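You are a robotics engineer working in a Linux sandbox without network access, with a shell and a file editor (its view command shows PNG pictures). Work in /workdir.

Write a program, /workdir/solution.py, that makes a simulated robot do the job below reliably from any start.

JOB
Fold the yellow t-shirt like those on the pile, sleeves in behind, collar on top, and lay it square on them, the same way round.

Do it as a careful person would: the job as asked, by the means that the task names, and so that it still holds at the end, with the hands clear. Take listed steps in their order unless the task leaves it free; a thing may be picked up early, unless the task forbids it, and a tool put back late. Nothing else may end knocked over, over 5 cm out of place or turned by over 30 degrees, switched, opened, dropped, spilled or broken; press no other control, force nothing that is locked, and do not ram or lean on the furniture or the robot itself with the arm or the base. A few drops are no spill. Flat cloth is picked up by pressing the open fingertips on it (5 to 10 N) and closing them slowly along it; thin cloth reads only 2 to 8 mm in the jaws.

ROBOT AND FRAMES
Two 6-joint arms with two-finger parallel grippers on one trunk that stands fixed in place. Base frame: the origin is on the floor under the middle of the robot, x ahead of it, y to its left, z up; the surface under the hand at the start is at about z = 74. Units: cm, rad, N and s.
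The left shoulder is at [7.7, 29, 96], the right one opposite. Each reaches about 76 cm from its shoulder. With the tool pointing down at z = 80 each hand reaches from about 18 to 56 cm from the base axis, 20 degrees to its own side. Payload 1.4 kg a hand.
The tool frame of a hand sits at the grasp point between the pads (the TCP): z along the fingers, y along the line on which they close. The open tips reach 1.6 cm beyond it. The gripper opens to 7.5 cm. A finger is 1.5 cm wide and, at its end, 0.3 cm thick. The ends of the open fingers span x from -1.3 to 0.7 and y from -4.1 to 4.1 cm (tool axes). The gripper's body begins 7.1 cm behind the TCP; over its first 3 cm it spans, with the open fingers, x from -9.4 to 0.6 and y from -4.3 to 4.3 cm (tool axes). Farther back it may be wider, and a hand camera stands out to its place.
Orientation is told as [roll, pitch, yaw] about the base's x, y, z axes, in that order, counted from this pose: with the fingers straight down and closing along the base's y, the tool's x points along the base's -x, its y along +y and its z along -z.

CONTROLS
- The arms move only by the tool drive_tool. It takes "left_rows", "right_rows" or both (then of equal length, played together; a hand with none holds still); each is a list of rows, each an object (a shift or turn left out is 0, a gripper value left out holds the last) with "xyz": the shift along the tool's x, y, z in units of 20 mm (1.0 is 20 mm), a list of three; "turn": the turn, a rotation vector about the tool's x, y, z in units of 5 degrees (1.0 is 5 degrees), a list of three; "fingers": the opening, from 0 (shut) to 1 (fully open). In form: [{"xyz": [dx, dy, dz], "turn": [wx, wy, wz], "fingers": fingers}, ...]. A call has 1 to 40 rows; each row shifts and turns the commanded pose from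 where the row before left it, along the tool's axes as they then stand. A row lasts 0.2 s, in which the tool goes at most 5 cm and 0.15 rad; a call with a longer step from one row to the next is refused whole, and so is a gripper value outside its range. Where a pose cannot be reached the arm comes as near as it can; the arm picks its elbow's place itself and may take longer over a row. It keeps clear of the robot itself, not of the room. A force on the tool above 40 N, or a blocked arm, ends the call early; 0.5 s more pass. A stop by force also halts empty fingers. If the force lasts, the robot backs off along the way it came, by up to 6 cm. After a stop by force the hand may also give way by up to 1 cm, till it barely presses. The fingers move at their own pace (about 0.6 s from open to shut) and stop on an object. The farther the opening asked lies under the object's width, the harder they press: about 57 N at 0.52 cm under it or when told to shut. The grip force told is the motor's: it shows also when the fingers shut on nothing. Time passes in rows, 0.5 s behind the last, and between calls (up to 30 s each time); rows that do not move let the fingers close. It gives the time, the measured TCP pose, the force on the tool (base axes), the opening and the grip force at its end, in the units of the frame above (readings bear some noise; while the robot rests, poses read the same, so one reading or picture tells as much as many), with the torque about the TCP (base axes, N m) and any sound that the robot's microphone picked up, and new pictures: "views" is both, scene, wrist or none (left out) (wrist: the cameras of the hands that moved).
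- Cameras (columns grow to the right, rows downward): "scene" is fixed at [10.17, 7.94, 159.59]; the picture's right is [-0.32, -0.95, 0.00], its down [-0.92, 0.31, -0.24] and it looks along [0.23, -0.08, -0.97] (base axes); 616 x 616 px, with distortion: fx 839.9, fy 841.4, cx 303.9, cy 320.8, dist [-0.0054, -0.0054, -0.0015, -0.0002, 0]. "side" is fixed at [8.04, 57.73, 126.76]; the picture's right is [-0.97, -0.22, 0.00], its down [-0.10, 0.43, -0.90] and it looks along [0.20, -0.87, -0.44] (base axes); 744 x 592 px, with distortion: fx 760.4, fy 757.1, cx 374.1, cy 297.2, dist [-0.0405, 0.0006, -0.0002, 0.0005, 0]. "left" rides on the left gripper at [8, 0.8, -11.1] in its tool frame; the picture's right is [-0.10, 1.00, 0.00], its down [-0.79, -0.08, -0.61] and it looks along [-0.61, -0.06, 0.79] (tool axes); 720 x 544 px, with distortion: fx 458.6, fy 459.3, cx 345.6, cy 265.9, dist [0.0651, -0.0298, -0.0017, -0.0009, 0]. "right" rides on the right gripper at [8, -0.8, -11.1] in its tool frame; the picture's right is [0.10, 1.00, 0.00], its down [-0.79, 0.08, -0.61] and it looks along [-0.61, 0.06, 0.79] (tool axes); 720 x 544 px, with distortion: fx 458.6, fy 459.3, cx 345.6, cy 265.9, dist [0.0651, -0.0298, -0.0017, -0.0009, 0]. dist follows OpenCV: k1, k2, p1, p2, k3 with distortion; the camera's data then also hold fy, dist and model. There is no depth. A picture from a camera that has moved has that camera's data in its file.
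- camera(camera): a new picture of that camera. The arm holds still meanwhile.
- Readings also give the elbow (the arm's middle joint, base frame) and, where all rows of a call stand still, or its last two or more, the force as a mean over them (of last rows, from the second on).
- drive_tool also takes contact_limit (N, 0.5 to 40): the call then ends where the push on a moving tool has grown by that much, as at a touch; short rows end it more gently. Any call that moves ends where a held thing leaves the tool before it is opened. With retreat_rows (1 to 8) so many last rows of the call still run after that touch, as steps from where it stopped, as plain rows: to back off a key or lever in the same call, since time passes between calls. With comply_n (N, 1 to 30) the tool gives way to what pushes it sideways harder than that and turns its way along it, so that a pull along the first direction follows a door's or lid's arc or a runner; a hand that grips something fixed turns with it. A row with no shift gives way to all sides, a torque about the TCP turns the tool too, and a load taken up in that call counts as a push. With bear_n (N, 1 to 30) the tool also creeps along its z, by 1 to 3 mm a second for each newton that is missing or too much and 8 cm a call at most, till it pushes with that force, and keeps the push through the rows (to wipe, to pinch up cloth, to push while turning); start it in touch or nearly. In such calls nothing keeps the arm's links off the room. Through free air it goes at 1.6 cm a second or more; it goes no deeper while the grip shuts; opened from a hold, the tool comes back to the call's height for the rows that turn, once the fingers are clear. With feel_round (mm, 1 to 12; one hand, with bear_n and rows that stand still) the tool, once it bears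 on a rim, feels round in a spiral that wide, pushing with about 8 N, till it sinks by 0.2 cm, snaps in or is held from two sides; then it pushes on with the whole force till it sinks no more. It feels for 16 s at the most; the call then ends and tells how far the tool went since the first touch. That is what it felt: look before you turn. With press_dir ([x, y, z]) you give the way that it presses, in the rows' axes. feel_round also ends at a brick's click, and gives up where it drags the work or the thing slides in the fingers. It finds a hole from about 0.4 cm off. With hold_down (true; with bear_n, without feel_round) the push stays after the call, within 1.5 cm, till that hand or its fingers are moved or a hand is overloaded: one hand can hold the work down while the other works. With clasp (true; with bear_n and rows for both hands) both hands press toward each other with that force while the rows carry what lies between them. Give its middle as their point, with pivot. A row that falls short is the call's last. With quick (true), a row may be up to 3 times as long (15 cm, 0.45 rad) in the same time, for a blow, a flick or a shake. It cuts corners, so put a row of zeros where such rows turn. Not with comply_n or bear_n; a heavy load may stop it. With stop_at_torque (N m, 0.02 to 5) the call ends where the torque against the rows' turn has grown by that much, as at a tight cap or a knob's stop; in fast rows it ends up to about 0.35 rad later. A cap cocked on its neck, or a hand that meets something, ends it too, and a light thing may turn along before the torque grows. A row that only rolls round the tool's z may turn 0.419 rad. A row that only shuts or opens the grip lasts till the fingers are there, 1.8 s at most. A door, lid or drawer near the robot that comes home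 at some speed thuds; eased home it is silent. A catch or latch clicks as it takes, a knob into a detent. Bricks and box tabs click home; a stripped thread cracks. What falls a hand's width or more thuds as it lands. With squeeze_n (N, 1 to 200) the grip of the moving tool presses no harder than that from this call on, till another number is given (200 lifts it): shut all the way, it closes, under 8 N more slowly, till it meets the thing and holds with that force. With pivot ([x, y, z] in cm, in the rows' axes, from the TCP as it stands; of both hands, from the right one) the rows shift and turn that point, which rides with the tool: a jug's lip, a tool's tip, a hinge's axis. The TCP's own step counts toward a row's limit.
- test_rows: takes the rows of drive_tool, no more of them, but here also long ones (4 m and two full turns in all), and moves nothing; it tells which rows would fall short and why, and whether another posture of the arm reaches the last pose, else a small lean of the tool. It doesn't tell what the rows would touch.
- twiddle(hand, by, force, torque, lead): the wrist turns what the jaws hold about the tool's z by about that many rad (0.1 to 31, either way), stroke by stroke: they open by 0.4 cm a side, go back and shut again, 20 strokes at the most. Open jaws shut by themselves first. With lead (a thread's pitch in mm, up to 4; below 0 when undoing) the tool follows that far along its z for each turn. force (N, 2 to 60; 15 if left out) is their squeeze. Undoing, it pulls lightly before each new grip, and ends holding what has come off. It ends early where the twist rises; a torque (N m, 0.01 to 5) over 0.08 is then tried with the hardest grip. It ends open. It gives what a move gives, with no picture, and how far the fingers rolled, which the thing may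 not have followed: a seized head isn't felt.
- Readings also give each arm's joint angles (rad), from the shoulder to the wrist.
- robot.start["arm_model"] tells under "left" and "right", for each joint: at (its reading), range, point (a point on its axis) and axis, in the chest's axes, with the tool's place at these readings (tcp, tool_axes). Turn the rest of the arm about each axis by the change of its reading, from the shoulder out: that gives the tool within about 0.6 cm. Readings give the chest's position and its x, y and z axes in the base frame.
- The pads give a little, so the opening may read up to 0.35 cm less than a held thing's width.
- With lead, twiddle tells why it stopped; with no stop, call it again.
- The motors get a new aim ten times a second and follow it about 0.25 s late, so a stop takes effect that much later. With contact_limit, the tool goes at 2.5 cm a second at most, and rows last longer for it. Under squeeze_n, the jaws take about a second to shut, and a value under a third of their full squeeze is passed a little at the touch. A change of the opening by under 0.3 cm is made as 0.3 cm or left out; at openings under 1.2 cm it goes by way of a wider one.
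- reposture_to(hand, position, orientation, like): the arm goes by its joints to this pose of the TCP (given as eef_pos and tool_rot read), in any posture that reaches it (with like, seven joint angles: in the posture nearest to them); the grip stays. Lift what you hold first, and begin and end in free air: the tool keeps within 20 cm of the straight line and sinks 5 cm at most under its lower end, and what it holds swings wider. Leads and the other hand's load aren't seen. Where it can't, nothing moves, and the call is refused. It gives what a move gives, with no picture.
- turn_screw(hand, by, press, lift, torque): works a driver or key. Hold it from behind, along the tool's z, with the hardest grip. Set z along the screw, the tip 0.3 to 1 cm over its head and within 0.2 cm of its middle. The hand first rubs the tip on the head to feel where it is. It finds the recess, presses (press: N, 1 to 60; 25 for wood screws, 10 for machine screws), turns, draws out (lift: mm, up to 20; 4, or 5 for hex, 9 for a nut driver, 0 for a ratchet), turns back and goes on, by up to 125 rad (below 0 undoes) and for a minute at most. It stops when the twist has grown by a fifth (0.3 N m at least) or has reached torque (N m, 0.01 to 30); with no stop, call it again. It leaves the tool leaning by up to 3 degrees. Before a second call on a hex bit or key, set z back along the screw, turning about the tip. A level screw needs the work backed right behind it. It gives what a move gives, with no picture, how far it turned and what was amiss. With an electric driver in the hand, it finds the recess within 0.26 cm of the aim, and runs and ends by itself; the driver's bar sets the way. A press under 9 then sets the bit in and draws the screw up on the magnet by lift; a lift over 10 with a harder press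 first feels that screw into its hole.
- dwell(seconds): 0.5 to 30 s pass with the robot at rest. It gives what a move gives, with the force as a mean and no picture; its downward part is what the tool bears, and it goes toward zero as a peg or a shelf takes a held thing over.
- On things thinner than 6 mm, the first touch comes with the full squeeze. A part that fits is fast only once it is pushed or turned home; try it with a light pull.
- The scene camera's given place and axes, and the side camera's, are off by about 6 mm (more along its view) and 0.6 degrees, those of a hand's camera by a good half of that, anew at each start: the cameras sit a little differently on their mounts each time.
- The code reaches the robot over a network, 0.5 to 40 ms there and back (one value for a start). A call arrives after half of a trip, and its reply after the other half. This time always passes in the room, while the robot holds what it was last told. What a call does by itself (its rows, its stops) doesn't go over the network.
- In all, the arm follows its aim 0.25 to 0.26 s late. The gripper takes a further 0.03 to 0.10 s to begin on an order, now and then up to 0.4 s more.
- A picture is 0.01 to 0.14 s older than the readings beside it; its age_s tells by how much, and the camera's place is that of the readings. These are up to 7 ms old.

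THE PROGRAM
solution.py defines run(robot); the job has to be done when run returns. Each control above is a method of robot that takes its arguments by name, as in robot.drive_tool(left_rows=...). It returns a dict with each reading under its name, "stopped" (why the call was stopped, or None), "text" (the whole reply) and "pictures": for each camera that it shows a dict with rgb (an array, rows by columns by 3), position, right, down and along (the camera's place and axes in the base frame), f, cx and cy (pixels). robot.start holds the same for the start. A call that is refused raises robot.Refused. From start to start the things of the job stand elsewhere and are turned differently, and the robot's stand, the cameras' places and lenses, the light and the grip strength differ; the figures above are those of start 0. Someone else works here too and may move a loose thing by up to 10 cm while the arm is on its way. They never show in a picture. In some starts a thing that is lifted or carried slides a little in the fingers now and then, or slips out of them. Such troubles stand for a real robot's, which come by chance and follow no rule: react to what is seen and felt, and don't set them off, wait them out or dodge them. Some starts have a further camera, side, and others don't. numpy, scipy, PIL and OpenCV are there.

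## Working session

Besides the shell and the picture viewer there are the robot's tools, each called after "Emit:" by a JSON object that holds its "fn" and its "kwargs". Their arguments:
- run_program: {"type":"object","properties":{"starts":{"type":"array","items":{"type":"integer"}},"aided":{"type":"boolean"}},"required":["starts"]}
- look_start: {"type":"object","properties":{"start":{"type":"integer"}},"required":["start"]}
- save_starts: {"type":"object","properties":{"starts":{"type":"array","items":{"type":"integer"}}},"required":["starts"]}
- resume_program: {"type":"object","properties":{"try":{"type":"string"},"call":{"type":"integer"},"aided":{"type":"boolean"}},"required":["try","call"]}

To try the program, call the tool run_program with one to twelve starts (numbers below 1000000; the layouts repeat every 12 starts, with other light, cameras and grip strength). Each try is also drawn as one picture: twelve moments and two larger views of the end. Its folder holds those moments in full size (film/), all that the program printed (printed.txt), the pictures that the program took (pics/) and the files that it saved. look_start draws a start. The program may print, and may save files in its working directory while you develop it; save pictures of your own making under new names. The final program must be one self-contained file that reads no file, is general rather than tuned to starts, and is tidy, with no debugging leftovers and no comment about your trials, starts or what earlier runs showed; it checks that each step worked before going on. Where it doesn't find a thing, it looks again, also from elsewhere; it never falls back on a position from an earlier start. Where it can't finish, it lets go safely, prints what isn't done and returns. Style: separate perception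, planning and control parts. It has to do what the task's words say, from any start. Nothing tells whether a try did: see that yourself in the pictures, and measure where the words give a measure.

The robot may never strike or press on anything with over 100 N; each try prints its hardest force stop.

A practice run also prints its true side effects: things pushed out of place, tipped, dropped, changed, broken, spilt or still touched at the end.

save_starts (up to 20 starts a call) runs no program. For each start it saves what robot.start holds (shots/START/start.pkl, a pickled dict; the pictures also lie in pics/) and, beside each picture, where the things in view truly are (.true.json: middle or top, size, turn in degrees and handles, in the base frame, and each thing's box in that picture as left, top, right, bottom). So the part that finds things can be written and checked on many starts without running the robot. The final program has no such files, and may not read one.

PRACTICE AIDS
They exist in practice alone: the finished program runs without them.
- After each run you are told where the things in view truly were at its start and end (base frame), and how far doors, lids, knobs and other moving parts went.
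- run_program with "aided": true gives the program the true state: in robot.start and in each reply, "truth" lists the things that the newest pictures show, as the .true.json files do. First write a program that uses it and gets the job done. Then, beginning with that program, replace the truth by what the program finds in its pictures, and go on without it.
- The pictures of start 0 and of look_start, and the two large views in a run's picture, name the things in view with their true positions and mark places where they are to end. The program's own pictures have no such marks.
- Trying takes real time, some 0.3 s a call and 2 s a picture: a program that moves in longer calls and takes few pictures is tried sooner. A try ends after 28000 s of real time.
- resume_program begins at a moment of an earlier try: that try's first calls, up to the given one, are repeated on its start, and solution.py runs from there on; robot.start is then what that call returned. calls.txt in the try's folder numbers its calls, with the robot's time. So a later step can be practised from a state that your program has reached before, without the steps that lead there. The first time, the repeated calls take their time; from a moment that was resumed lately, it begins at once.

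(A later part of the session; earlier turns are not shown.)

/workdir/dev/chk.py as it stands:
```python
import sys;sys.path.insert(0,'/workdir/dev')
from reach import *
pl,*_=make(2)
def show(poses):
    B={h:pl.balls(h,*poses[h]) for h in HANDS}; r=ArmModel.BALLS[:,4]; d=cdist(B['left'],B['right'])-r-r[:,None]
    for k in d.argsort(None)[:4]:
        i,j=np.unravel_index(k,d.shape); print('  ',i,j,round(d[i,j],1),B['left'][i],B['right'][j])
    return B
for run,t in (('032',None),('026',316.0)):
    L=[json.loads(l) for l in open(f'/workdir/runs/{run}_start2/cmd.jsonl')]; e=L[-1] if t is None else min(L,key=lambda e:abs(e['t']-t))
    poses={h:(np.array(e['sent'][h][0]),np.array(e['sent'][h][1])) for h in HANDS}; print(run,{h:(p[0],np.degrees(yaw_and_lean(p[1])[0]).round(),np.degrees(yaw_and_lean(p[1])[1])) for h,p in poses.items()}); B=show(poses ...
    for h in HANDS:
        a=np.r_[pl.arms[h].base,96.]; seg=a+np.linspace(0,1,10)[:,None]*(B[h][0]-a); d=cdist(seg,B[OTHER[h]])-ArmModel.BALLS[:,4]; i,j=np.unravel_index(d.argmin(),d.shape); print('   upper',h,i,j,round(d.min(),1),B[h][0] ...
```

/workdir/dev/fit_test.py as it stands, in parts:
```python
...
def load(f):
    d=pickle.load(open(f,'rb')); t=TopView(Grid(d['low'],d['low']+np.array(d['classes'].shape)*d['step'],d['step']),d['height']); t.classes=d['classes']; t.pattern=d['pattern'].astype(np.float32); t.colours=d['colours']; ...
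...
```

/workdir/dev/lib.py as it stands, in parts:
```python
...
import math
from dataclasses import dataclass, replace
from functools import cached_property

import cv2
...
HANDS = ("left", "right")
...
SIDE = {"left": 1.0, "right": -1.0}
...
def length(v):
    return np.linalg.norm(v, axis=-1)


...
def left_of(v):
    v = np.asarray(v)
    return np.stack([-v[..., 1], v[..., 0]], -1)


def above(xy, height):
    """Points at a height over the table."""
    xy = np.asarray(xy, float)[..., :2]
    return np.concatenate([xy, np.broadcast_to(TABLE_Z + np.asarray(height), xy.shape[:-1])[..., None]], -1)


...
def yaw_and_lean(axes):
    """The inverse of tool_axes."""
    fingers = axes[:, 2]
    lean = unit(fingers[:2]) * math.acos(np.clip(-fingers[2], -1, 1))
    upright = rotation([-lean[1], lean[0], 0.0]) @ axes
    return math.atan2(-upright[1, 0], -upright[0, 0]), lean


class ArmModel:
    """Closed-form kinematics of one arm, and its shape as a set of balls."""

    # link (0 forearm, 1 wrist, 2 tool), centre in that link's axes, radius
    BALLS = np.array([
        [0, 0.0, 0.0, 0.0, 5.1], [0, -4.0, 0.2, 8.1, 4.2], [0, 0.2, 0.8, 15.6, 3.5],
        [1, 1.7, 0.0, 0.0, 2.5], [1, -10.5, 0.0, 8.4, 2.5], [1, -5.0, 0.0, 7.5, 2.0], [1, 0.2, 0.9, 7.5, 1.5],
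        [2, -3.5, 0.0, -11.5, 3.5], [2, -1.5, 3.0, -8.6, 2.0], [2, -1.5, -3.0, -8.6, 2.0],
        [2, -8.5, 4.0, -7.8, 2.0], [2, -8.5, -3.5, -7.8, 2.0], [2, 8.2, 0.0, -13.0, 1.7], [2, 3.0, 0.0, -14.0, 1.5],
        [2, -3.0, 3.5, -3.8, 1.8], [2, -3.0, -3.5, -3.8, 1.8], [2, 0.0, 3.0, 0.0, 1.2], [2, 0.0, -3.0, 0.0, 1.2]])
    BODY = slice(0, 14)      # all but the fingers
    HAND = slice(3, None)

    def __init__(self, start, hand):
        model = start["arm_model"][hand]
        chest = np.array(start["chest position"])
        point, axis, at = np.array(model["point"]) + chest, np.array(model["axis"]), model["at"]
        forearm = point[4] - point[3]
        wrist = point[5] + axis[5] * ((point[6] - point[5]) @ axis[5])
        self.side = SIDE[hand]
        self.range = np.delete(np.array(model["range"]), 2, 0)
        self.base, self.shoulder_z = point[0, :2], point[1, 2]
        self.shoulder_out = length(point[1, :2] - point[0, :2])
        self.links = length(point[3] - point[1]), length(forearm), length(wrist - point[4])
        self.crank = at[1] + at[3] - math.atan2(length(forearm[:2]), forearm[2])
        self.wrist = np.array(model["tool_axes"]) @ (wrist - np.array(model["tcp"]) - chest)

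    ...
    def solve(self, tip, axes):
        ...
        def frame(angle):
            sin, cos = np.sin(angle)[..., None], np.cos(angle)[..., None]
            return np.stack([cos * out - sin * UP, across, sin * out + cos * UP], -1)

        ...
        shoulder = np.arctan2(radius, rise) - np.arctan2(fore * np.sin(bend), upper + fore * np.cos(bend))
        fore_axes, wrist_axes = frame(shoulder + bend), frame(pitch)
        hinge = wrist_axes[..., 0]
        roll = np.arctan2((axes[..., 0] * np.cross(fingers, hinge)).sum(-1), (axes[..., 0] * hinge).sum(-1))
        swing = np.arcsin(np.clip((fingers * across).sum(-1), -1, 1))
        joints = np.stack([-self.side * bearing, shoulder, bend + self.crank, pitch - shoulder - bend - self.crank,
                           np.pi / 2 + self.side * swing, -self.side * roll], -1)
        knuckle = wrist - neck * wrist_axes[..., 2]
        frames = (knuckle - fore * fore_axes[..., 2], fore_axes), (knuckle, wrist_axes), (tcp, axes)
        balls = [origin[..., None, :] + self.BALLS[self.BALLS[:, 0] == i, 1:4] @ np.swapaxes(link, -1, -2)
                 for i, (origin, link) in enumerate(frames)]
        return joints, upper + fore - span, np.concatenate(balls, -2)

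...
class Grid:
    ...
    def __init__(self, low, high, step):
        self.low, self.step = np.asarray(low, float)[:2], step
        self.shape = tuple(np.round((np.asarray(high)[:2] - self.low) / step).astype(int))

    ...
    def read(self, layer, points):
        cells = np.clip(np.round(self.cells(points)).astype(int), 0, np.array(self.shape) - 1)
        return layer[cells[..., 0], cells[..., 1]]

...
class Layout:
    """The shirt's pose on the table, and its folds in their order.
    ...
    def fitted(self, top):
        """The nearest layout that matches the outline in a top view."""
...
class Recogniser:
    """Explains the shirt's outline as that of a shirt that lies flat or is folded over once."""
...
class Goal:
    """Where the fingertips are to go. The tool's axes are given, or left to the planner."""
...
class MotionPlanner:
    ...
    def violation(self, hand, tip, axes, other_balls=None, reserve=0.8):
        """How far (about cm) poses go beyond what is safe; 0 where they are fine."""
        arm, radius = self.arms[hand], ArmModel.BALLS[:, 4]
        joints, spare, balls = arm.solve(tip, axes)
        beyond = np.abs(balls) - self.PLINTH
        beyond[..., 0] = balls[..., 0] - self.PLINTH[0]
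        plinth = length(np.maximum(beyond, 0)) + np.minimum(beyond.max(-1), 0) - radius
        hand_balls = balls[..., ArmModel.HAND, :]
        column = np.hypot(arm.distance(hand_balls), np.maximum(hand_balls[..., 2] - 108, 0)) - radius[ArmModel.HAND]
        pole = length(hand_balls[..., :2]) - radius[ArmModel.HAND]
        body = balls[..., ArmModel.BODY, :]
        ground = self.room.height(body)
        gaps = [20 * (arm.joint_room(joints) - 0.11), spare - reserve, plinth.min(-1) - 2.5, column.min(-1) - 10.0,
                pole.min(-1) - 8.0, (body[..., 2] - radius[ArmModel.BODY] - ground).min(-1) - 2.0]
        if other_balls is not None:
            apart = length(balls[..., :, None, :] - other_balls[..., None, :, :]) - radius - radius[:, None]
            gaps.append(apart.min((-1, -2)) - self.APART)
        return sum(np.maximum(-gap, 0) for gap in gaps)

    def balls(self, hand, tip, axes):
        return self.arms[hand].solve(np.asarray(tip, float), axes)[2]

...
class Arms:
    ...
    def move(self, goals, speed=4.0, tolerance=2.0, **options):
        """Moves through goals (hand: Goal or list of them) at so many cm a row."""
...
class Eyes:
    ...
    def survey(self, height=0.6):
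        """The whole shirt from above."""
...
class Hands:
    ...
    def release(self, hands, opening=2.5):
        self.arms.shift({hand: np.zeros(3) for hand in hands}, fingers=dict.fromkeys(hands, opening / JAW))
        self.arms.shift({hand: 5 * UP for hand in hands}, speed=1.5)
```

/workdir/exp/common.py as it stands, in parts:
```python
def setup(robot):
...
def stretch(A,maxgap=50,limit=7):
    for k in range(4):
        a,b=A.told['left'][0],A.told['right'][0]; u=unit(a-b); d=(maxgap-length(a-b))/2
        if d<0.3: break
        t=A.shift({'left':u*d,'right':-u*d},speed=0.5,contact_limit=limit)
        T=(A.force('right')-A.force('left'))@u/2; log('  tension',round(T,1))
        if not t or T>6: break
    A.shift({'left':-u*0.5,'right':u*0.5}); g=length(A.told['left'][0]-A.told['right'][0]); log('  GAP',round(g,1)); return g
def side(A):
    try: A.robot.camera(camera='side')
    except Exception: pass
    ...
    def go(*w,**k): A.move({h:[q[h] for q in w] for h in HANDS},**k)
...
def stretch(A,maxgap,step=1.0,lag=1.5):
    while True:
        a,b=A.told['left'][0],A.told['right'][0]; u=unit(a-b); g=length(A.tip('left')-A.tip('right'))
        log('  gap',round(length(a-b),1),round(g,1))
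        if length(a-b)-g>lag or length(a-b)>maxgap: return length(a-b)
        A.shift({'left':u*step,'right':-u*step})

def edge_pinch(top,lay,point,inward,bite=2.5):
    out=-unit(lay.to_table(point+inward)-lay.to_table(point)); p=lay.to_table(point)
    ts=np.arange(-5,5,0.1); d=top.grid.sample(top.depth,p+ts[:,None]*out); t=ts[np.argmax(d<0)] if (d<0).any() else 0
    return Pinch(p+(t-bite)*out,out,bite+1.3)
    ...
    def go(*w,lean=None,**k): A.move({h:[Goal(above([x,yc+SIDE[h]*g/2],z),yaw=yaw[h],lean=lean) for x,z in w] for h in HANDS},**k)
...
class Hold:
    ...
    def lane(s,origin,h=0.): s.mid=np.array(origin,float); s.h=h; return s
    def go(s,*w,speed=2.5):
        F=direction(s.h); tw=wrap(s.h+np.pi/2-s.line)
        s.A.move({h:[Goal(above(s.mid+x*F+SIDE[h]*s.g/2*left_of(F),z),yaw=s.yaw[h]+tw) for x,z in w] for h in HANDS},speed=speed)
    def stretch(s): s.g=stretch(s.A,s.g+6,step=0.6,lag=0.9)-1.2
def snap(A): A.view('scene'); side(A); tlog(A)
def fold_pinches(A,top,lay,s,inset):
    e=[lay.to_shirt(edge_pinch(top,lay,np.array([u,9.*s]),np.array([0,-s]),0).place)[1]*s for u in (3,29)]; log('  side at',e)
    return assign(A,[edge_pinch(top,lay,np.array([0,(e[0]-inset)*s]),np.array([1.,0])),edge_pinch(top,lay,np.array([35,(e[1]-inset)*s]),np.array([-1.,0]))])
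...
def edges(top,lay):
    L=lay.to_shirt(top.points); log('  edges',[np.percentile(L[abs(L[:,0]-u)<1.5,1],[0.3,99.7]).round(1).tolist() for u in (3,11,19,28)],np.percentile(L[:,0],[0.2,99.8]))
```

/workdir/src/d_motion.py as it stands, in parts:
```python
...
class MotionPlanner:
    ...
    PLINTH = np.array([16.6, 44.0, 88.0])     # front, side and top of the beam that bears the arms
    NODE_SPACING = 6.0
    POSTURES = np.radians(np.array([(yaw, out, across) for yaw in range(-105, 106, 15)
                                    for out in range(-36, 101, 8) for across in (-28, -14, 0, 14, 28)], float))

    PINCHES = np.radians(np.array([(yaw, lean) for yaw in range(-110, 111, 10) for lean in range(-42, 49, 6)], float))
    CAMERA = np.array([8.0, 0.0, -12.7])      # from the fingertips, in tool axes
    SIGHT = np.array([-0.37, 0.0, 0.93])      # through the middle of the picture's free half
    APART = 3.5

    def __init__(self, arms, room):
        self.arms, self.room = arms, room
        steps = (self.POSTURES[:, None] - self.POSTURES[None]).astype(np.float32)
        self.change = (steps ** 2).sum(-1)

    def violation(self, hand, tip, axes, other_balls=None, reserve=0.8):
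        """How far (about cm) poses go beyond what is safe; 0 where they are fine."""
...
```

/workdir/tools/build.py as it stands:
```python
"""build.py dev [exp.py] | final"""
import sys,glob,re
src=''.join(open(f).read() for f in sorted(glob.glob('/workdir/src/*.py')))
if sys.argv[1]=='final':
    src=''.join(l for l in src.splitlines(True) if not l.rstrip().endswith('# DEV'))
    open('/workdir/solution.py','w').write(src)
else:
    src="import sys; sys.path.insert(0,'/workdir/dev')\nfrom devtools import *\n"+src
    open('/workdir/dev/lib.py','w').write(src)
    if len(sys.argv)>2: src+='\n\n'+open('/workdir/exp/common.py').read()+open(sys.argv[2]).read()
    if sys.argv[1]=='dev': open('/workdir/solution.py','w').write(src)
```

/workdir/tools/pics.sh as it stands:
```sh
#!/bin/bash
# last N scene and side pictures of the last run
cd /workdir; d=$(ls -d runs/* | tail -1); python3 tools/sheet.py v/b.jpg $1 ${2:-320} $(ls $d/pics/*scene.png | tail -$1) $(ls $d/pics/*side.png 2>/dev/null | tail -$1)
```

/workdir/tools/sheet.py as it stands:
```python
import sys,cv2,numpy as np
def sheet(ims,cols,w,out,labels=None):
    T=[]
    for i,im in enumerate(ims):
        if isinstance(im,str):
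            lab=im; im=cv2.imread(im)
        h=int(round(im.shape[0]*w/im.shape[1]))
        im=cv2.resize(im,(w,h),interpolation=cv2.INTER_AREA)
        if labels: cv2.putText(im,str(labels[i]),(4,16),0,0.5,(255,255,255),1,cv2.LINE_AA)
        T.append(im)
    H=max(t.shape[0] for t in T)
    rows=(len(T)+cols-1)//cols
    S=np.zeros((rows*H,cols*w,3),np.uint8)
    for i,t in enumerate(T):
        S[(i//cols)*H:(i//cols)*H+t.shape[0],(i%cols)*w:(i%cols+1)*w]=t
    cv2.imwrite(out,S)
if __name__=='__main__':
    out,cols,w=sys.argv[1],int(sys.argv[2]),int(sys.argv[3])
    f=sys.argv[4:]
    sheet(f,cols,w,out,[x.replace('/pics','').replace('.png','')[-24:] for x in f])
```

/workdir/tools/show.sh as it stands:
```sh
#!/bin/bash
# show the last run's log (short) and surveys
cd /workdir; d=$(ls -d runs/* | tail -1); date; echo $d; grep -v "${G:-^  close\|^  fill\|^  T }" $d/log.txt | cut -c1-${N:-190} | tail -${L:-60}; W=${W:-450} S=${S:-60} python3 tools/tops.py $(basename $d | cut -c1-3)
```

```bash
cd /workdir && cat > dev/fitcol3.py <<'E'
import numpy as np,sys,json
sys.path.insert(0,'/workdir/dev')
np.set_printoptions(precision=1,suppress=True,linewidth=200)
d=np.load('/workdir/dev/col.npz'); AL,AR,AS=[d[k] for k in 'AL AR AS'.split()]
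from lib import ArmModel
S=ArmModel.BALLS[:,1:].copy(); link=ArmModel.BALLS[:,0].astype(int)+1
print(len(AS),(AS<0).sum())
def pts(F,S,link): return np.einsum('nkij,kj->nki',F[:,link],np.c_[S[:,:3],np.ones(len(S))])
def ga(S,link,idx=slice(None)):
    al,ar=AL[idx],AR[idx]
    a,b=pts(al,S,link),pts(ar,S,link); L=np.sqrt(np.maximum((a**2).sum(-1)[:,:,None]+(b**2).sum(-1)[:,None]-2*a@b.transpose(0,2,1),1e-6)); G=(L-S[:,3][:,None]-S[:,3]).reshape(len(a),-1); k=G.argmin(1); n=np.arange(len(a)); i,j=np.divmod(k,len(S))
    u=(a[n,i]-b[n,j])/L[n,i,j,None]; J=np.zeros((len(a),len(S),4))
    J[n,i,:3]+=np.einsum('ni,nij->nj',u,al[n,link[i],:,:3]); J[n,j,:3]-=np.einsum('ni,nij->nj',u,ar[n,link[j],:,:3]); J[n,i,3]-=1; J[n,j,3]-=1
    return G[n,k],J,i,j
def rep():
    g=ga(S,link)[0]; print(len(S),np.percentile(g[AS<0],[1,10,50,90,97,99,99.8,100]),np.percentile(g[AS>0],[0.2,1,10,50]),flush=True)
def refine(n):
    global S
    S0=S.copy()
    for it in range(n):
        g,J,_,_=ga(S,link); r=np.where(g*AS<0,np.clip(g,-1.5,2.5),0)*np.where(AS<0,4,1); H=(J**2).sum(-1).T@((g*AS<0.3)*np.where(AS<0,4,1))+15
        S-=0.7*(np.einsum('n,nkj->kj',r,J)+2*(S-S0))/H[:,None]*2; S[:,3]=np.maximum(S[:,3],1.0)
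rep(); rng=np.random.default_rng(0)
for add in range(9):
    refine(25); g,_,_,_=ga(S,link); bad=np.flatnonzero((AS<0)&(g>0.8)); ok=np.flatnonzero(AS>0)[::3]
    cand=[(1,)+tuple(rng.uniform([-10,-7,-6],[8,7,30])) for _ in range(500)]+[(2,)+tuple(rng.uniform([-14,-7,-6],[7,7,14])) for _ in range(700)]+[(3,)+tuple(rng.uniform([-11,-8,-17],[10,8,1])) for _ in range(500)]+[(0,)+tuple(rng.uniform([-8,-6,5],[8,6,32])) for _ in range(300)]
    P={k:(pts(AL[i],S,link),pts(AR[i],S,link)) for k,i in (('b',bad),('o',ok))}; best=(-1e9,)
    for c in cand:
        def dist(i,k):
            v=np.r_[c[1:],1]; return np.minimum((np.linalg.norm(P[k][1]-(AL[i,c[0]]@v)[:,None],axis=-1)-S[:,3]).min(1),(np.linalg.norm(P[k][0]-(AR[i,c[0]]@v)[:,None],axis=-1)-S[:,3]).min(1))
        db,do=dist(bad,'b'),dist(ok,'o')
        for r in (1.5,2.5,3.5):
            s=4*(g[bad]**2-np.clip(db-r,0,g[bad])**2).sum()-3*(np.minimum(np.maximum(r-do,0),2)**2).sum()
            if s>best[0]: best=(s,c,r)
    print(best[0].round(),best[1][0],np.round(best[1][1:],1),best[2]); S=np.vstack([S,np.r_[best[1][1:],best[2]]]); link=np.r_[link,best[1][0]]; refine(15); rep()
refine(40); rep(); o=np.argsort(link,kind='stable'); print([[int(l)]+np.round(s,1).tolist() for l,s in zip(link[o],S[o])]); np.savez('/tmp/balls.npz',S=S[o],link=link[o])
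E
timeout 550 python3 dev/fitcol3.py
```

```text
3010 649
18 [-4.  -2.7 -1.3  0.4  1.4  2.   2.4  3.7] [-6.3 -5.9 -4.2 -2.2]
209.0 2 [-9.7  0.4 14. ] 1.5
19 [-2.1 -1.4 -0.2  0.7  1.4  1.9  2.6  2.9] [-2.7 -2.  -1.1 -0.1]
46.0 2 [ 6.6 -0.7 -3.3] 2.5
20 [-2.1 -1.4 -0.2  0.7  1.2  1.8  2.3  2.5] [-2.6 -1.8 -1.1 -0.1]
40.0 3 [-10.1  -5.8   0.9] 1.5
21 [-2.  -1.3 -0.2  0.7  1.2  1.5  2.1  2.4] [-2.3 -1.7 -1.  -0.1]
25.0 2 [-6.5 -4.2 -5.8] 1.5
22 [-1.9 -1.3 -0.2  0.6  1.   1.4  1.9  2.6] [-2.3 -1.7 -1.  -0.1]
39.0 2 [-13.9  -2.6   2.5] 1.5
23 [-1.9 -1.2 -0.2  0.6  1.   1.3  1.6  2. ] [-2.2 -1.6 -1.  -0.1]
5.0 1 [ 2.7  4.7 15.8] 1.5
24 [-1.8 -1.2 -0.2  0.6  1.   1.2  1.7  2. ] [-2.1 -1.6 -1.  -0.1]
4.0 1 [-7.8 -5.5 14.5] 1.5
25 [-1.8 -1.1 -0.2  0.5  1.   1.3  1.6  1.6] [-1.9 -1.6 -1.  -0.1]
5.0 1 [ 5.7 -1.1 16.8] 1.5
26 [-1.7 -1.1 -0.2  0.6  0.9  1.2  1.5  1.7] [-1.9 -1.5 -0.9 -0. ]
3.0 3 [ 0.3 -0.5 -0.2] 1.5
27 [-1.7 -1.2 -0.2  0.5  0.8  1.1  1.3  1.7] [-1.9 -1.6 -1.  -0.1]
27 [-1.7 -1.1 -0.2  0.5  0.8  1.   1.3  1.7] [-1.9 -1.5 -0.9 -0.1]
[[1, 0.0, 0.0, 0.0, 5.1], [1, -2.6, 1.0, 9.0, 2.3], [1, 3.1, 3.0, 14.3, 1.7], [1, 3.1, 7.0, 16.1, 1.0], [1, -7.7, -4.5, 15.5, 1.4], [1, 6.1, -1.4, 16.7, 1.1], [2, 1.4, 0.1, 0.5, 1.2], [2, -11.7, 0.1, 8.7, 1.6], [2, -4.7, -0.1, 7.0, 1.0], [2, 1.0, 0.8, 7.5, 1.0], [2, -12.0, 0.1, 14.0, 1.0], [2, 7.8, -0.0, -0.8, 1.2], [2, -7.0, -4.8, -4.9, 1.0], [2, -13.5, -1.8, 2.5, 1.0], [3, -3.1, 0.7, -14.2, 1.0], [3, -2.2, 3.9, -10.1, 1.0], [3, -0.9, -4.0, -8.8, 1.0], [3, -11.1, 4.3, -7.7, 1.0], [3, -9.8, -4.1, -7.2, 1.0], [3, 9.3, 0.8, -14.0, 1.0], [3, 1.7, -1.8, -15.9, 1.0], [3, -4.5, 5.5, -4.2, 1.0], [3, -3.3, -5.8, -4.1, 1.0], [3, -1.3, 4.8, 1.5, 1.0], [3, 0.7, -5.6, 0.3, 1.0], [3, -9.6, -6.4, -0.4, 1.0], [3, 0.1, -0.0, -0.3, 1.0]]
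```

```bash
cd /workdir && python3 - <<'E'
import re
p='src/a_geometry.py'; s=open(p).read()
s=s.replace("from dataclasses import dataclass, replace\nfrom functools import cached_property\n","from dataclasses import dataclass\n")
old=s[s.index("    # link (0 forearm"):s.index("    def __init__(self, start, hand):")]
new='''    # link (0 upper arm, 1 forearm, 2 wrist, 3 tool), centre in that link's axes, radius
    BALLS = np.array([
        [0, 0.0, 0.0, 17.0, 4.0], [1, 0.0, 0.0, 0.0, 5.1], [1, -4.0, 0.2, 8.1, 4.2], [1, 0.2, 0.8, 15.6, 3.8],
        [2, 3.5, 0.0, -1.0, 3.5], [2, -10.5, 0.0, 8.4, 2.8], [2, -10.5, 0.2, 13.5, 2.0], [2, -11.0, -1.0, 2.5, 2.2],
        [2, -5.0, 0.0, 7.5, 2.0], [2, 0.2, 0.9, 7.5, 1.5],
        [3, -3.5, 0.0, -11.5, 3.5], [3, -1.5, 3.0, -8.6, 2.0], [3, -1.5, -3.0, -8.6, 2.0],
        [3, -8.5, 4.0, -7.8, 2.0], [3, -8.5, -3.5, -7.8, 2.0], [3, 8.2, 0.0, -13.0, 1.7], [3, 3.0, 0.0, -14.0, 1.5],
        [3, -3.0, 3.5, -3.8, 1.8], [3, -3.0, -3.5, -3.8, 1.8], [3, 0.0, 3.0, 0.0, 1.2], [3, 0.0, -3.0, 0.0, 1.2]])
    BODY = slice(1, 17)      # from the elbow on, without the fingers
    HAND = slice(4, None)

'''
s=s.replace(old,new)
s=s.replace("""        frames = (knuckle - fore * fore_axes[..., 2], fore_axes), (knuckle, wrist_axes), (tcp, axes)
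""","""        elbow, upper_axes = knuckle - fore * fore_axes[..., 2], frame(shoulder)
        frames = (elbow - upper * upper_axes[..., 2], upper_axes), (elbow, fore_axes), (knuckle, wrist_axes), (tcp, axes)
""")
open(p,'w').write(s)
p='src/d_motion.py'; s=open(p).read()
s=s.replace("""        beyond = np.abs(balls) - self.PLINTH
        beyond[..., 0] = balls[..., 0] - self.PLINTH[0]
        plinth = length(np.maximum(beyond, 0)) + np.minimum(beyond.max(-1), 0) - radius
        hand_balls = balls[..., ArmModel.HAND, :]
""","""        hand_balls = balls[..., ArmModel.HAND, :]
        beyond = np.abs(hand_balls) - self.PLINTH
        beyond[..., 0] = hand_balls[..., 0] - self.PLINTH[0]
        plinth = length(np.maximum(beyond, 0)) + np.minimum(beyond.max(-1), 0) - radius[ArmModel.HAND]
""")
open(p,'w').write(s)
E
python3 tools/build.py lib; python3 - <<'E'
import numpy as np,sys
sys.path.insert(0,'/workdir/dev')
from lib import ArmModel
np.set_printoptions(precision=1,suppress=True,linewidth=200)
d=np.load('/workdir/dev/col.npz'); AL,AR,AS=[d[k] for k in 'AL AR AS'.split()]
S=ArmModel.BALLS[:,1:].copy(); link=ArmModel.BALLS[:,0].astype(int)
def pts(F): return np.einsum('nkij,kj->nki',F[:,link],np.c_[S[:,:3],np.ones(len(S))])
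a,b=pts(AL),pts(AR); G=(np.linalg.norm(a[:,:,None]-b[:,None],axis=-1)-S[:,3][:,None]-S[:,3]).reshape(len(a),-1).min(1)
print(np.percentile(G[AS<0],[1,10,50,90,97,99,99.8,100]),np.percentile(G[AS>0],[0.2,1,10,50]))
E
python3 dev/chk.py; python3 dev/reach.py
```

```text
[-4.4 -3.4 -2.2 -0.8 -0.   1.3  1.8  3.7] [-6.3 -6.  -4.3 -2.5]
032 {'left': (array([49.2, 11.1, 87. ]), -70.0, array([ 7.7, -4.3])), 'right': (array([28.4,  9.3, 85.8]), 79.0, array([-9.7, 13.8]))}
   3 7 -1.5 [ 39.   14.  113.2] [ 39.   17.3 110.2]
   15 6 2.6 [ 44.4  19.8 100.5] [38.4 18.5 99.2]
   15 5 3.0 [ 44.4  19.8 100.5] [ 38.2  18.  104.3]
   3 5 3.2 [ 39.   14.  113.2] [ 38.2  18.  104.3]
   upper left 9 13 13.8 [ 18.7  23.5 107.7] [ 27.2  46.4  60.3  64.4  89.7 -42.6]
   upper right 9 1 35.3 [ 14.  -18.  107.6] [ 56.1  47.1  62.2  64.4  74.2 -21.7]
026 {'left': (array([44.5, 27.7, 77.9]), -34.0, array([-11.4,   7.7])), 'right': (array([34.1, 27.3, 77.3]), 50.0, array([27.2, 27. ]))}
   1 7 -1.3 [ 29.8  26.3 110.5] [ 31.6  27.1 104.8]
   15 14 3.3 [40.8 30.2 94.1] [36.8 26.1 90.1]
   0 7 3.4 [ 22.   27.5 105.3] [ 31.6  27.1 104.8]
   2 7 3.6 [ 38.7  25.1 111.4] [ 31.6  27.1 104.8]
   upper left 9 7 7.4 [ 22.   27.5 105.3] [  8.9  56.7  67.1  68.7  95.8 -24.7]
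   upper right 9 0 37.9 [ 13.2 -13.2 101. ] [ 66.8  73.   38.7  32.1 103.5  12.8]
(26.396753588272933, 25.224174912175027, 7.406259480295789) [ -4.4  -0.  -16.6]
8.5 [(70, 0.0), (71, 0.0), (72, 0.0), (73, 0.0), (74, 0.0), (75, 0.0), (76, 0.0)]
15 [(70, 0.0), (71, 0.0), (72, 0.0), (73, 0.0), (74, 0.0), (75, 0.0), (76, 0.0)]
23 [(70, 0.0), (71, 0.0), (72, 0.0), (73, 0.0), (74, 0.0), (75, 0.0), (76, 0.0)]
 0 | v0.0 L46/ 3 R 4/ 2 | v0.0 L52/ 5 R 4/ 2 | v0.0 L59/ 6 R 4/ 2 | v0.0 L62/ 3 R 4/ 1 | v0.0 L69/ 1 R 4/ 1 | v0.0 L81/ 9 R12/ 1
 1 | v0.0 L24/ 2 R 4/ 6 | v0.0 L24/ 1 R 4/ 6 | v0.0 L18/ 5 R 4/ 7 | v0.0 L24/ 7 R 4/ 6 | v0.0 L31/ 6 R 4/ 5 | v0.0 L39/ 7 R 4/ 5
 2 | v0.0 L20/ 0 R18/ 6 | v0.0 L20/ 1 R 4/ 7 | v0.0 L24/ 5 R 4/ 5 | v0.0 L24/ 2 R 4/ 4 | v0.0 L20/ 1 R 4/ 4 | v0.0 L39/ 0 R 4/ 4
 3 | v0.0 L46/ 4 R 4/ 4 | v0.0 L52/ 7 R 4/ 5 | v0.0 L59/ 4 R 4/ 5 | v0.0 L66/ 0 R 4/ 2 | v0.0 L69/ 6 R 4/ 1 | v0.0 L81/10 R18/ 1
 4 | v0.0 L39/ 1 R 4/ 5 | v0.0 L39/ 2 R 4/ 4 | v0.0 L36/ 2 R 4/ 3 | v0.0 L46/ 7 R 4/ 5 | v0.0 L44/ 5 R 4/ 7 | v0.0 L54/ 8 R18/ 7
 5 | v0.0 L39/ 1 R 4/ 2 | v0.0 L39/ 0 R 4/ 0 | v0.0 L46/ 3 R 4/ 5 | v0.0 L39/ 7 R 4/ 1 | v0.0 L46/ 7 R 4/ 2 | v0.0 L54/ 6 R 4/ 3
 6 | v0.0 L31/ 2 R 4/ 3 | v0.0 L52/ 6 R 4/ 4 | v0.0 L46/ 5 R 4/ 7 | v0.0 L66/ 0 R 4/ 5 | v0.0 L69/ 6 R 4/ 3 | v0.0 L77/ 0 R24/ 5
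 7 | v0.0 L20/ 6 R15/ 4 | v0.0 L20/ 7 R 4/ 4 | v0.0 L24/ 0 R 4/ 3 | v0.0 L20/ 1 R 4/ 2 | v0.0 L31/ 4 R 4/ 2 | v0.0 L36/ 1 R 4/ 2
 8 | v0.0 L31/ 5 R 4/ 5 | v0.0 L39/ 8 R 4/ 5 | v0.0 L52/ 3 R 4/ 4 | v0.0 L59/ 5 R 4/ 4 | v0.0 L66/ 6 R 4/ 4 | v0.0 L74/ 1 R20/ 3
 9 | v0.0 L24/ 1 R 4/ 4 | v0.0 L39/ 1 R 4/ 4 | v0.0 L39/ 4 R 4/ 3 | v0.0 L39/ 6 R 4/ 3 | v0.0 L46/ 5 R 4/ 2 | v0.0 L54/ 2 R20/ 2
10 | v0.0 L20/ 0 R15/ 4 | v0.0 L24/ 4 R12/ 4 | v0.0 L24/ 5 R12/ 5 | v0.0 L24/ 1 R20/ 5 | v0.0 L24/ 2 R28/ 5 | v0.0 L39/ 0 R44/ 3
11 | v0.0 L46/ 2 R20/ 7 | v0.0 L62/ 0 R28/ 6 | v0.0 L54/ 3 R36/ 6 | v0.0 L60/ 3 R36/ 4 | v0.0 L68/ 1 R44/ 5 | v0.0 L31/ 2 R60/12
```

```bash
cd /workdir && cut -c1-110 runs/032_start2/calls.txt | tail -52 | head -36; sed -i 's/    APART = 3.5/    APART = 3.0/' src/d_motion.py
cat > exp/e7.py <<'E'
def main(robot):
    A,E,Hd,room=setup(robot); R=Recogniser()
    top=E.survey(); lay=Layout(np.array([38,12.]),-np.pi/2,np.array([[-np.pi/2,8.5],[np.pi/2,13.5]])).fitted(top); log(lay); edges(top,lay)
    H=Hold(A,Hd,top,fold_pinches(A,top,lay,-1,1.8)); H.lane((29,13)); H.h=0
    L=14.3+lay.folds[0,1]-1.8; ex=4.0; z=L-ex; r=z+1
    H.go((0,8),(r-24,L+11),speed=3); H.stretch(); snap(A)
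    H.go((r-23,L+8),(r-20,L+1)); snap(A)
    H.go((r-12,L-3)); snap(A)
    H.go((r-4,L-7),(r+2,L-7)); snap(A)
    H.go((r,z)); snap(A)
    H.go((r-1,z-1),(r-7,z-6),(r-11,z-10),(0,2.5)); snap(A); Hd.release(HANDS)
    top=E.survey(); lay=Layout(np.array([37,12.]),-np.pi/2,np.array([[-np.pi/2,8.5],[np.pi/2,8.5]])).fitted(top); log(lay); edges(top,lay); side(A)
E
python3 tools/build.py dev exp/e7.py
```

```text
115 231.9 s camera
116 236.6 s drive_tool
117 237.5 s drive_tool
118 238.8 s drive_tool
119 242.7 s drive_tool
120 242.7 s camera
121 243.1 s camera
122 248.7 s drive_tool
123 249.4 s drive_tool
124 249.5 s camera
125 249.6 s camera
126 250.9 s drive_tool
127 255.1 s drive_tool
128 259.3 s drive_tool
129 263.4 s drive_tool
130 264.1 s drive_tool
131 264.8 s drive_tool
132 265.5 s drive_tool
133 266.2 s drive_tool
134 266.9 s drive_tool
135 274.5 s drive_tool
136 274.6 s camera
137 274.6 s camera
138 275.5 s drive_tool
139 276.8 s drive_tool
140 280.9 s drive_tool
141 280.9 s camera
142 283.9 s drive_tool
143 284.6 s drive_tool
144 284.6 s camera
145 289.3 s drive_tool
146 290.0 s drive_tool
147 290.0 s camera
148 290.1 s camera
149 291.2 s drive_tool
150 295.4 s drive_tool
```

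Emit:
{"fn": "resume_program", "kwargs": {"try": "032_start2", "call": 140, "aided": true}}

```text
start 2: the program ran to its end; ended at 324 s after 39 calls; force stops 0; side effects: none; picture: runs/033_start2/film.png
truly, at the start (base frame, cm): yellow t-shirt middle [36.7, 1.5, 76.2], its own corners (two of the hem, then the upper outer ends) [[32.2, -4.2, 75.7], [31.8, -1.0, 74.1], [37.6, -1.3, 74.1], [29.4, 10.5, 74.1]], the middle of its top edge [39.8, 3.7, 74.4], 23% lying open; folded red t-shirt middle [31.5, -24.2, 79.1], turned -86.0 degrees; folded white t-shirt middle [31.4, -24.6, 77.0], turned -85.0 degrees; folded blue t-shirt middle [32.0, -24.2, 75.0], turned -88.0 degrees
truly, at the end (base frame, cm): yellow t-shirt middle [35.9, 10.5, 74.8], its own corners (two of the hem, then the upper outer ends) [[48.5, 28.8, 74.6], [30.3, 30.4, 74.2], [40.9, 2.2, 75.8], [34.9, 3.7, 74.1]], the middle of its top edge [33.4, -5.9, 74.2], 59% lying open; folded red t-shirt middle [31.5, -24.2, 79.1], turned -86.0 degrees; folded white t-shirt middle [31.4, -24.6, 77.0], turned -85.0 degrees; folded blue t-shirt middle [32.0, -24.2, 75.0], turned -88.0 degrees; twine spool middle [35.8, -79.5, 77.7], turned -90.0 degrees
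```

```bash
cd /workdir && G="^  fill\|^  gap\|^t=" W=480 S=48 L=30 tools/show.sh; tools/pics.sh 7 270
```

```text
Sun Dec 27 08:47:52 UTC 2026
runs/033_start2
resumed /workdir/runs/032_start2/cmd.jsonl
  T [[52.6, 28.8, 74.5], [34.7, 28.9, 74.2], [34.2, 1.9, 74.2], [47.5, 1.4, 74.1]] [38.3, -7.2, 74.2] 0.66 76.7
  SURVEY 1 area 828 t 284.9
Layout(middle=array([38.9, 11.4]), turn=-1.5965342372603504, folds=array([[-1.5,  8.4],
       [ 1.5, 13.4]]), misfit=0.3505926522898945)
  edges [[-8.7, 14.1], [-8.9, 13.8], [-8.9, 13.5], [-8.2, 12.8]] [-0.6 37.9]
  side at [8.799999999999985, 8.199999999999982]
  pinch {'left': (array([32.4, 29.2]), 2.0, array([0., 0.])), 'right': (array([32.1, -3.3]), 4.0, array([0., 0.]))} 0.06
  close left [0.4 0.3] 0.66
  close right [-0.9 -0.3] 0.55
  HOLD 32.5 [0.25, 0.65]
  T [[28.4, 30.8, 89.2], [23.9, 31.2, 100.9], [21.7, 1.8, 92.0], [27.4, 3.8, 81.9]] [22.8, -5.1, 100.3] 0.19 106.7
  T [[33.0, 29.9, 78.9], [27.7, 30.5, 91.4], [25.2, 1.1, 81.7], [29.6, 3.2, 74.1]] [26.5, -5.7, 90.2] 0.19 96.6
  T [[41.3, 28.9, 74.8], [35.2, 30.2, 87.4], [31.9, 0.8, 78.0], [29.7, 3.5, 74.1]] [34.5, -6.6, 86.0] 0.24 92.3
  T [[48.2, 29.6, 74.2], [49.4, 29.5, 83.5], [45.0, 0.2, 75.1], [36.4, 2.8, 74.2]] [48.8, -7.3, 81.9] 0.32 88.3
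  T [[50.8, 29.2, 74.2], [47.5, 29.6, 86.2], [44.7, 0.2, 76.3], [36.5, 2.8, 74.2]] [46.7, -7.0, 84.6] 0.27 91.0
  T [[48.4, 29.1, 74.9], [30.3, 31.2, 74.2], [40.9, 2.3, 75.9], [34.9, 3.7, 74.1]] [33.2, -5.9, 74.2] 0.57 77.2
  T [[48.5, 28.8, 74.6], [30.3, 30.4, 74.2], [40.9, 2.2, 75.8], [34.9, 3.7, 74.1]] [33.4, -5.9, 74.2] 0.59 76.7
  SURVEY 2 area 738 t 323.9
Layout(middle=array([35.1, 12.3]), turn=-1.6365953768318413, folds=array([[-1.5,  8.6],
       [ 1.5, 10.6]]), misfit=0.26840130113073607)
  edges [[-10.0, 12.2], [-9.5, 11.5], [-8.9, 10.8], [-7.8, 9.9]] [-0.6 37.8]
```

View /workdir/v/b.jpg

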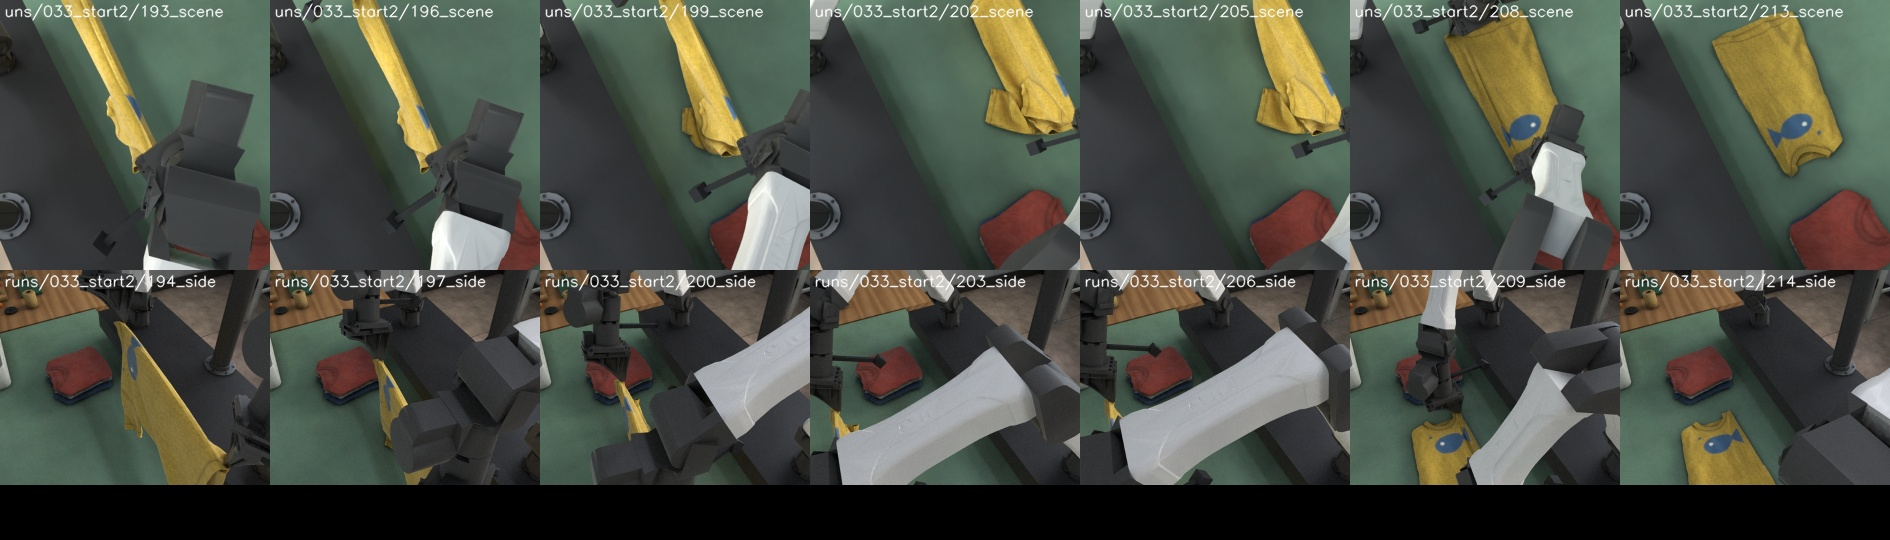

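```bash
cd /workdir && python3 - <<'E'
p='exp/common.py'; s=open(p).read()
s=s.replace("""        s.A.move({h:[Goal(above(s.mid+x*F+SIDE[h]*s.g/2*left_of(F),z),yaw=s.yaw[h]+tw) for x,z in w] for h in HANDS},speed=speed)""",
"""        s.A.move({h:[Goal(above(s.mid+q[0]*F+SIDE[h]*s.g/2*left_of(F),q[1]),yaw=s.yaw[h]+tw,lean=F*q[2] if len(q)>2 else None) for q in w] for h in HANDS},speed=speed)
        log('  lean',[np.degrees(yaw_and_lean(s.A.told[h][1])[1]) for h in HANDS])""")
open(p,'w').write(s)
E
cat > exp/e7.py <<'E'
def main(robot):
    A,E,Hd,room=setup(robot); R=Recogniser()
    top=E.survey(); lay=Layout(np.array([38,12.]),-np.pi/2,np.array([[-np.pi/2,8.5],[np.pi/2,13.5]])).fitted(top); log(lay); edges(top,lay)
    pin=fold_pinches(A,top,lay,-1,1.8)
    for p in pin.values(): p.lean=(0.45,0)
    H=Hold(A,Hd,top,pin); H.lane((31,13)); H.h=0
    L=14.3+lay.folds[0,1]-1.8; ex=5.5; z=L-ex; r=z; b=-0.5
    H.go((0,8,0),(r-22,L+11,b),speed=3); H.stretch(); snap(A)
    H.go((r-21,L+8,b),(r-18,L,b),(r-3,L-8,b),(r+3,L-8,b),(r,z,b)); snap(A)
    H.go((r-1,z-1,b),(r-6,z-5.5,b/2),(r-10,z-9.5,0),(0,2.5,0.3)); snap(A); Hd.release(HANDS)
    top=E.survey(); lay=Layout(np.array([37,12.]),-np.pi/2,np.array([[-np.pi/2,8.5],[np.pi/2,8.5]])).fitted(top); log(lay); edges(top,lay); side(A)
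    pin={'left':edge_pinch(top,lay,np.array([18.,9]),np.array([0,-1.])),'right':edge_pinch(top,lay,np.array([18.,-9]),np.array([0,1.]))}
    H=Hold(A,Hd,top,pin); H.go((0,8),(0,23)); snap(A)
    H.go((0,19),(-5,15),(-11,10),(-18,3)); snap(A); Hd.release(HANDS)
    top=E.survey(1.5); side(A)
E
python3 tools/build.py dev exp/e7.py
```

```text
(no output)
```

Emit:
{"fn": "resume_program", "kwargs": {"try": "032_start2", "call": 140, "aided": true}}

```text
start 2: the program ran to its end; ended at 329 s after 31 calls; force stops 0; side effects: none; picture: runs/034_start2/film.png
truly, at the start (base frame, cm): yellow t-shirt middle [36.7, 1.5, 76.2], its own corners (two of the hem, then the upper outer ends) [[32.2, -4.2, 75.7], [31.8, -1.0, 74.1], [37.6, -1.3, 74.1], [29.4, 10.5, 74.1]], the middle of its top edge [39.8, 3.7, 74.4], 23% lying open; folded red t-shirt middle [31.5, -24.2, 79.1], turned -86.0 degrees; folded white t-shirt middle [31.4, -24.6, 77.0], turned -85.0 degrees; folded blue t-shirt middle [32.0, -24.2, 75.0], turned -88.0 degrees
truly, at the end (base frame, cm): yellow t-shirt middle [37.0, 9.0, 74.9], its own corners (two of the hem, then the upper outer ends) [[40.8, 27.7, 74.2], [31.5, 28.8, 74.2], [41.8, 1.5, 75.3], [33.1, -1.5, 74.1]], the middle of its top edge [36.0, -7.2, 74.2], 50% lying open; folded red t-shirt middle [31.5, -24.2, 79.1], turned -86.0 degrees; folded blue t-shirt middle [32.0, -24.2, 75.0], turned -88.0 degrees; folded white t-shirt middle [31.4, -24.6, 77.0], turned -85.0 degrees
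EXC
```

```bash
cd /workdir && G="^  fill\|^  gap\|^t=" W=480 S=48 L=40 tools/show.sh; tools/pics.sh 7 270; python3 tools/sheet.py v/c.jpg 1 1500 v/a.jpg v/b.jpg
```

```text
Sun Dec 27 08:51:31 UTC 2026
runs/034_start2
resumed /workdir/runs/032_start2/cmd.jsonl
  T [[52.6, 28.8, 74.5], [34.7, 28.9, 74.2], [34.2, 1.9, 74.2], [47.5, 1.4, 74.1]] [38.3, -7.2, 74.2] 0.66 76.7
  SURVEY 1 area 828 t 285.1
Layout(middle=array([39.4, 11.5]), turn=-1.5935988621116581, folds=array([[-1.5,  8.9],
       [ 1.5, 13. ]]), misfit=0.3502207848857444)
  edges [[-9.1, 13.7], [-9.4, 13.3], [-9.3, 13.1], [-8.7, 12.4]] [-0.6 37.9]
  side at [9.199999999999983, 8.699999999999983]
  pinch {'left': (array([32.4, 29.2]), 2.0, array([12. ,  0.5])), 'right': (array([32.1, -3.2]), 4.0, array([12. ,  0.8]))} 0.17
  close left [0.3 0.3] 0.62
  close right [-0.8 -0.4] 0.48
  HOLD 32.4 [0.15, 0.31]
  lean [array([28. , -1.2]), array([ 0.1, 24.4])]
  T [[31.4, 26.9, 86.5], [25.4, 30.0, 101.2], [23.2, 1.0, 92.5], [29.4, 0.4, 81.8]] [26.2, -7.7, 101.4] 0.21 106.9
  lean [array([4. , 0.2]), array([ 3.1, 18.2])]
  T [[42.6, 26.7, 74.2], [45.9, 28.9, 84.9], [44.5, 0.2, 75.5], [35.5, -1.5, 74.4]] [46.9, -8.8, 84.2] 0.31 89.6
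  lean [array([ 3.5, -0.1]), array([2.9, 2.8])]
  T [[41.1, 28.1, 74.2], [31.8, 30.1, 74.1], [41.8, 1.6, 75.4], [33.0, -1.4, 74.1]] [35.6, -7.1, 74.2] 0.49 77.0
  T [[40.8, 27.7, 74.2], [31.5, 28.8, 74.2], [41.8, 1.5, 75.3], [33.1, -1.5, 74.1]] [36.0, -7.2, 74.2] 0.5 77.0
  SURVEY 2 area 625 t 321.9
Layout(middle=array([38.1, 10.6]), turn=-1.6596129220120188, folds=array([[-1.4,  9.4],
       [ 1.6,  7.1]]), misfit=0.355939276258542)
  edges [[-11.8, 6.3], [-10.8, 6.9], [-9.8, 7.2], [-8.3, 7.6]] [-1.1 37.2]
  pinch {'left': (array([43. , 11.2]), -96.0, array([0., 0.])), 'right': (array([30.8, 12.3]), 82.0, array([0.9, 5.9]))} 0.15
  violation 0.07
y", line 1041, in aim
    self.arms.move({hand: [self.eyes.rise(hand), Goal(above(pinch.middle, max(TRAVEL, pinch.height + 6)), fingers=1.0),
    ~~~~~~~~~~~~~~^^^^^^^^^^^^^^^^^^^^^^^^^^^^^^^^^^^^^^^^^^^^^^^^^^^^^^^^^^^^^^^^^^^^^^^^^^^^^^^^^^^^^^^^^^^^^^^^^^^^^
                           Goal(above(pinch.middle, pinch.height + self.HOVER), axes[hand])]
                           ^^^^^^^^^^^^^^^^^^^^^^^^^^^^^^^^^^^^^^^^^^^^^^^^^^^^^^^^^^^^^^^^^
                    for hand, pinch in pinches.items()})
                    ^^^^^^^^^^^^^^^^^^^^^^^^^^^^^^^^^^^^
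  File "solution.py", line 931, in move
    return self.play(tracks, **options)
           ~~~~~~~~~^^^^^^^^^^^^^^^^^^^
  File "solution.py", line 898, in play
    raise Trouble("a move ended early: " + str(stopped))
<run_path>.Trouble: a move ended early: row 23 (row 23: the arm would meet the other arm; short by 0.6 cm and 0.035 rad)
```

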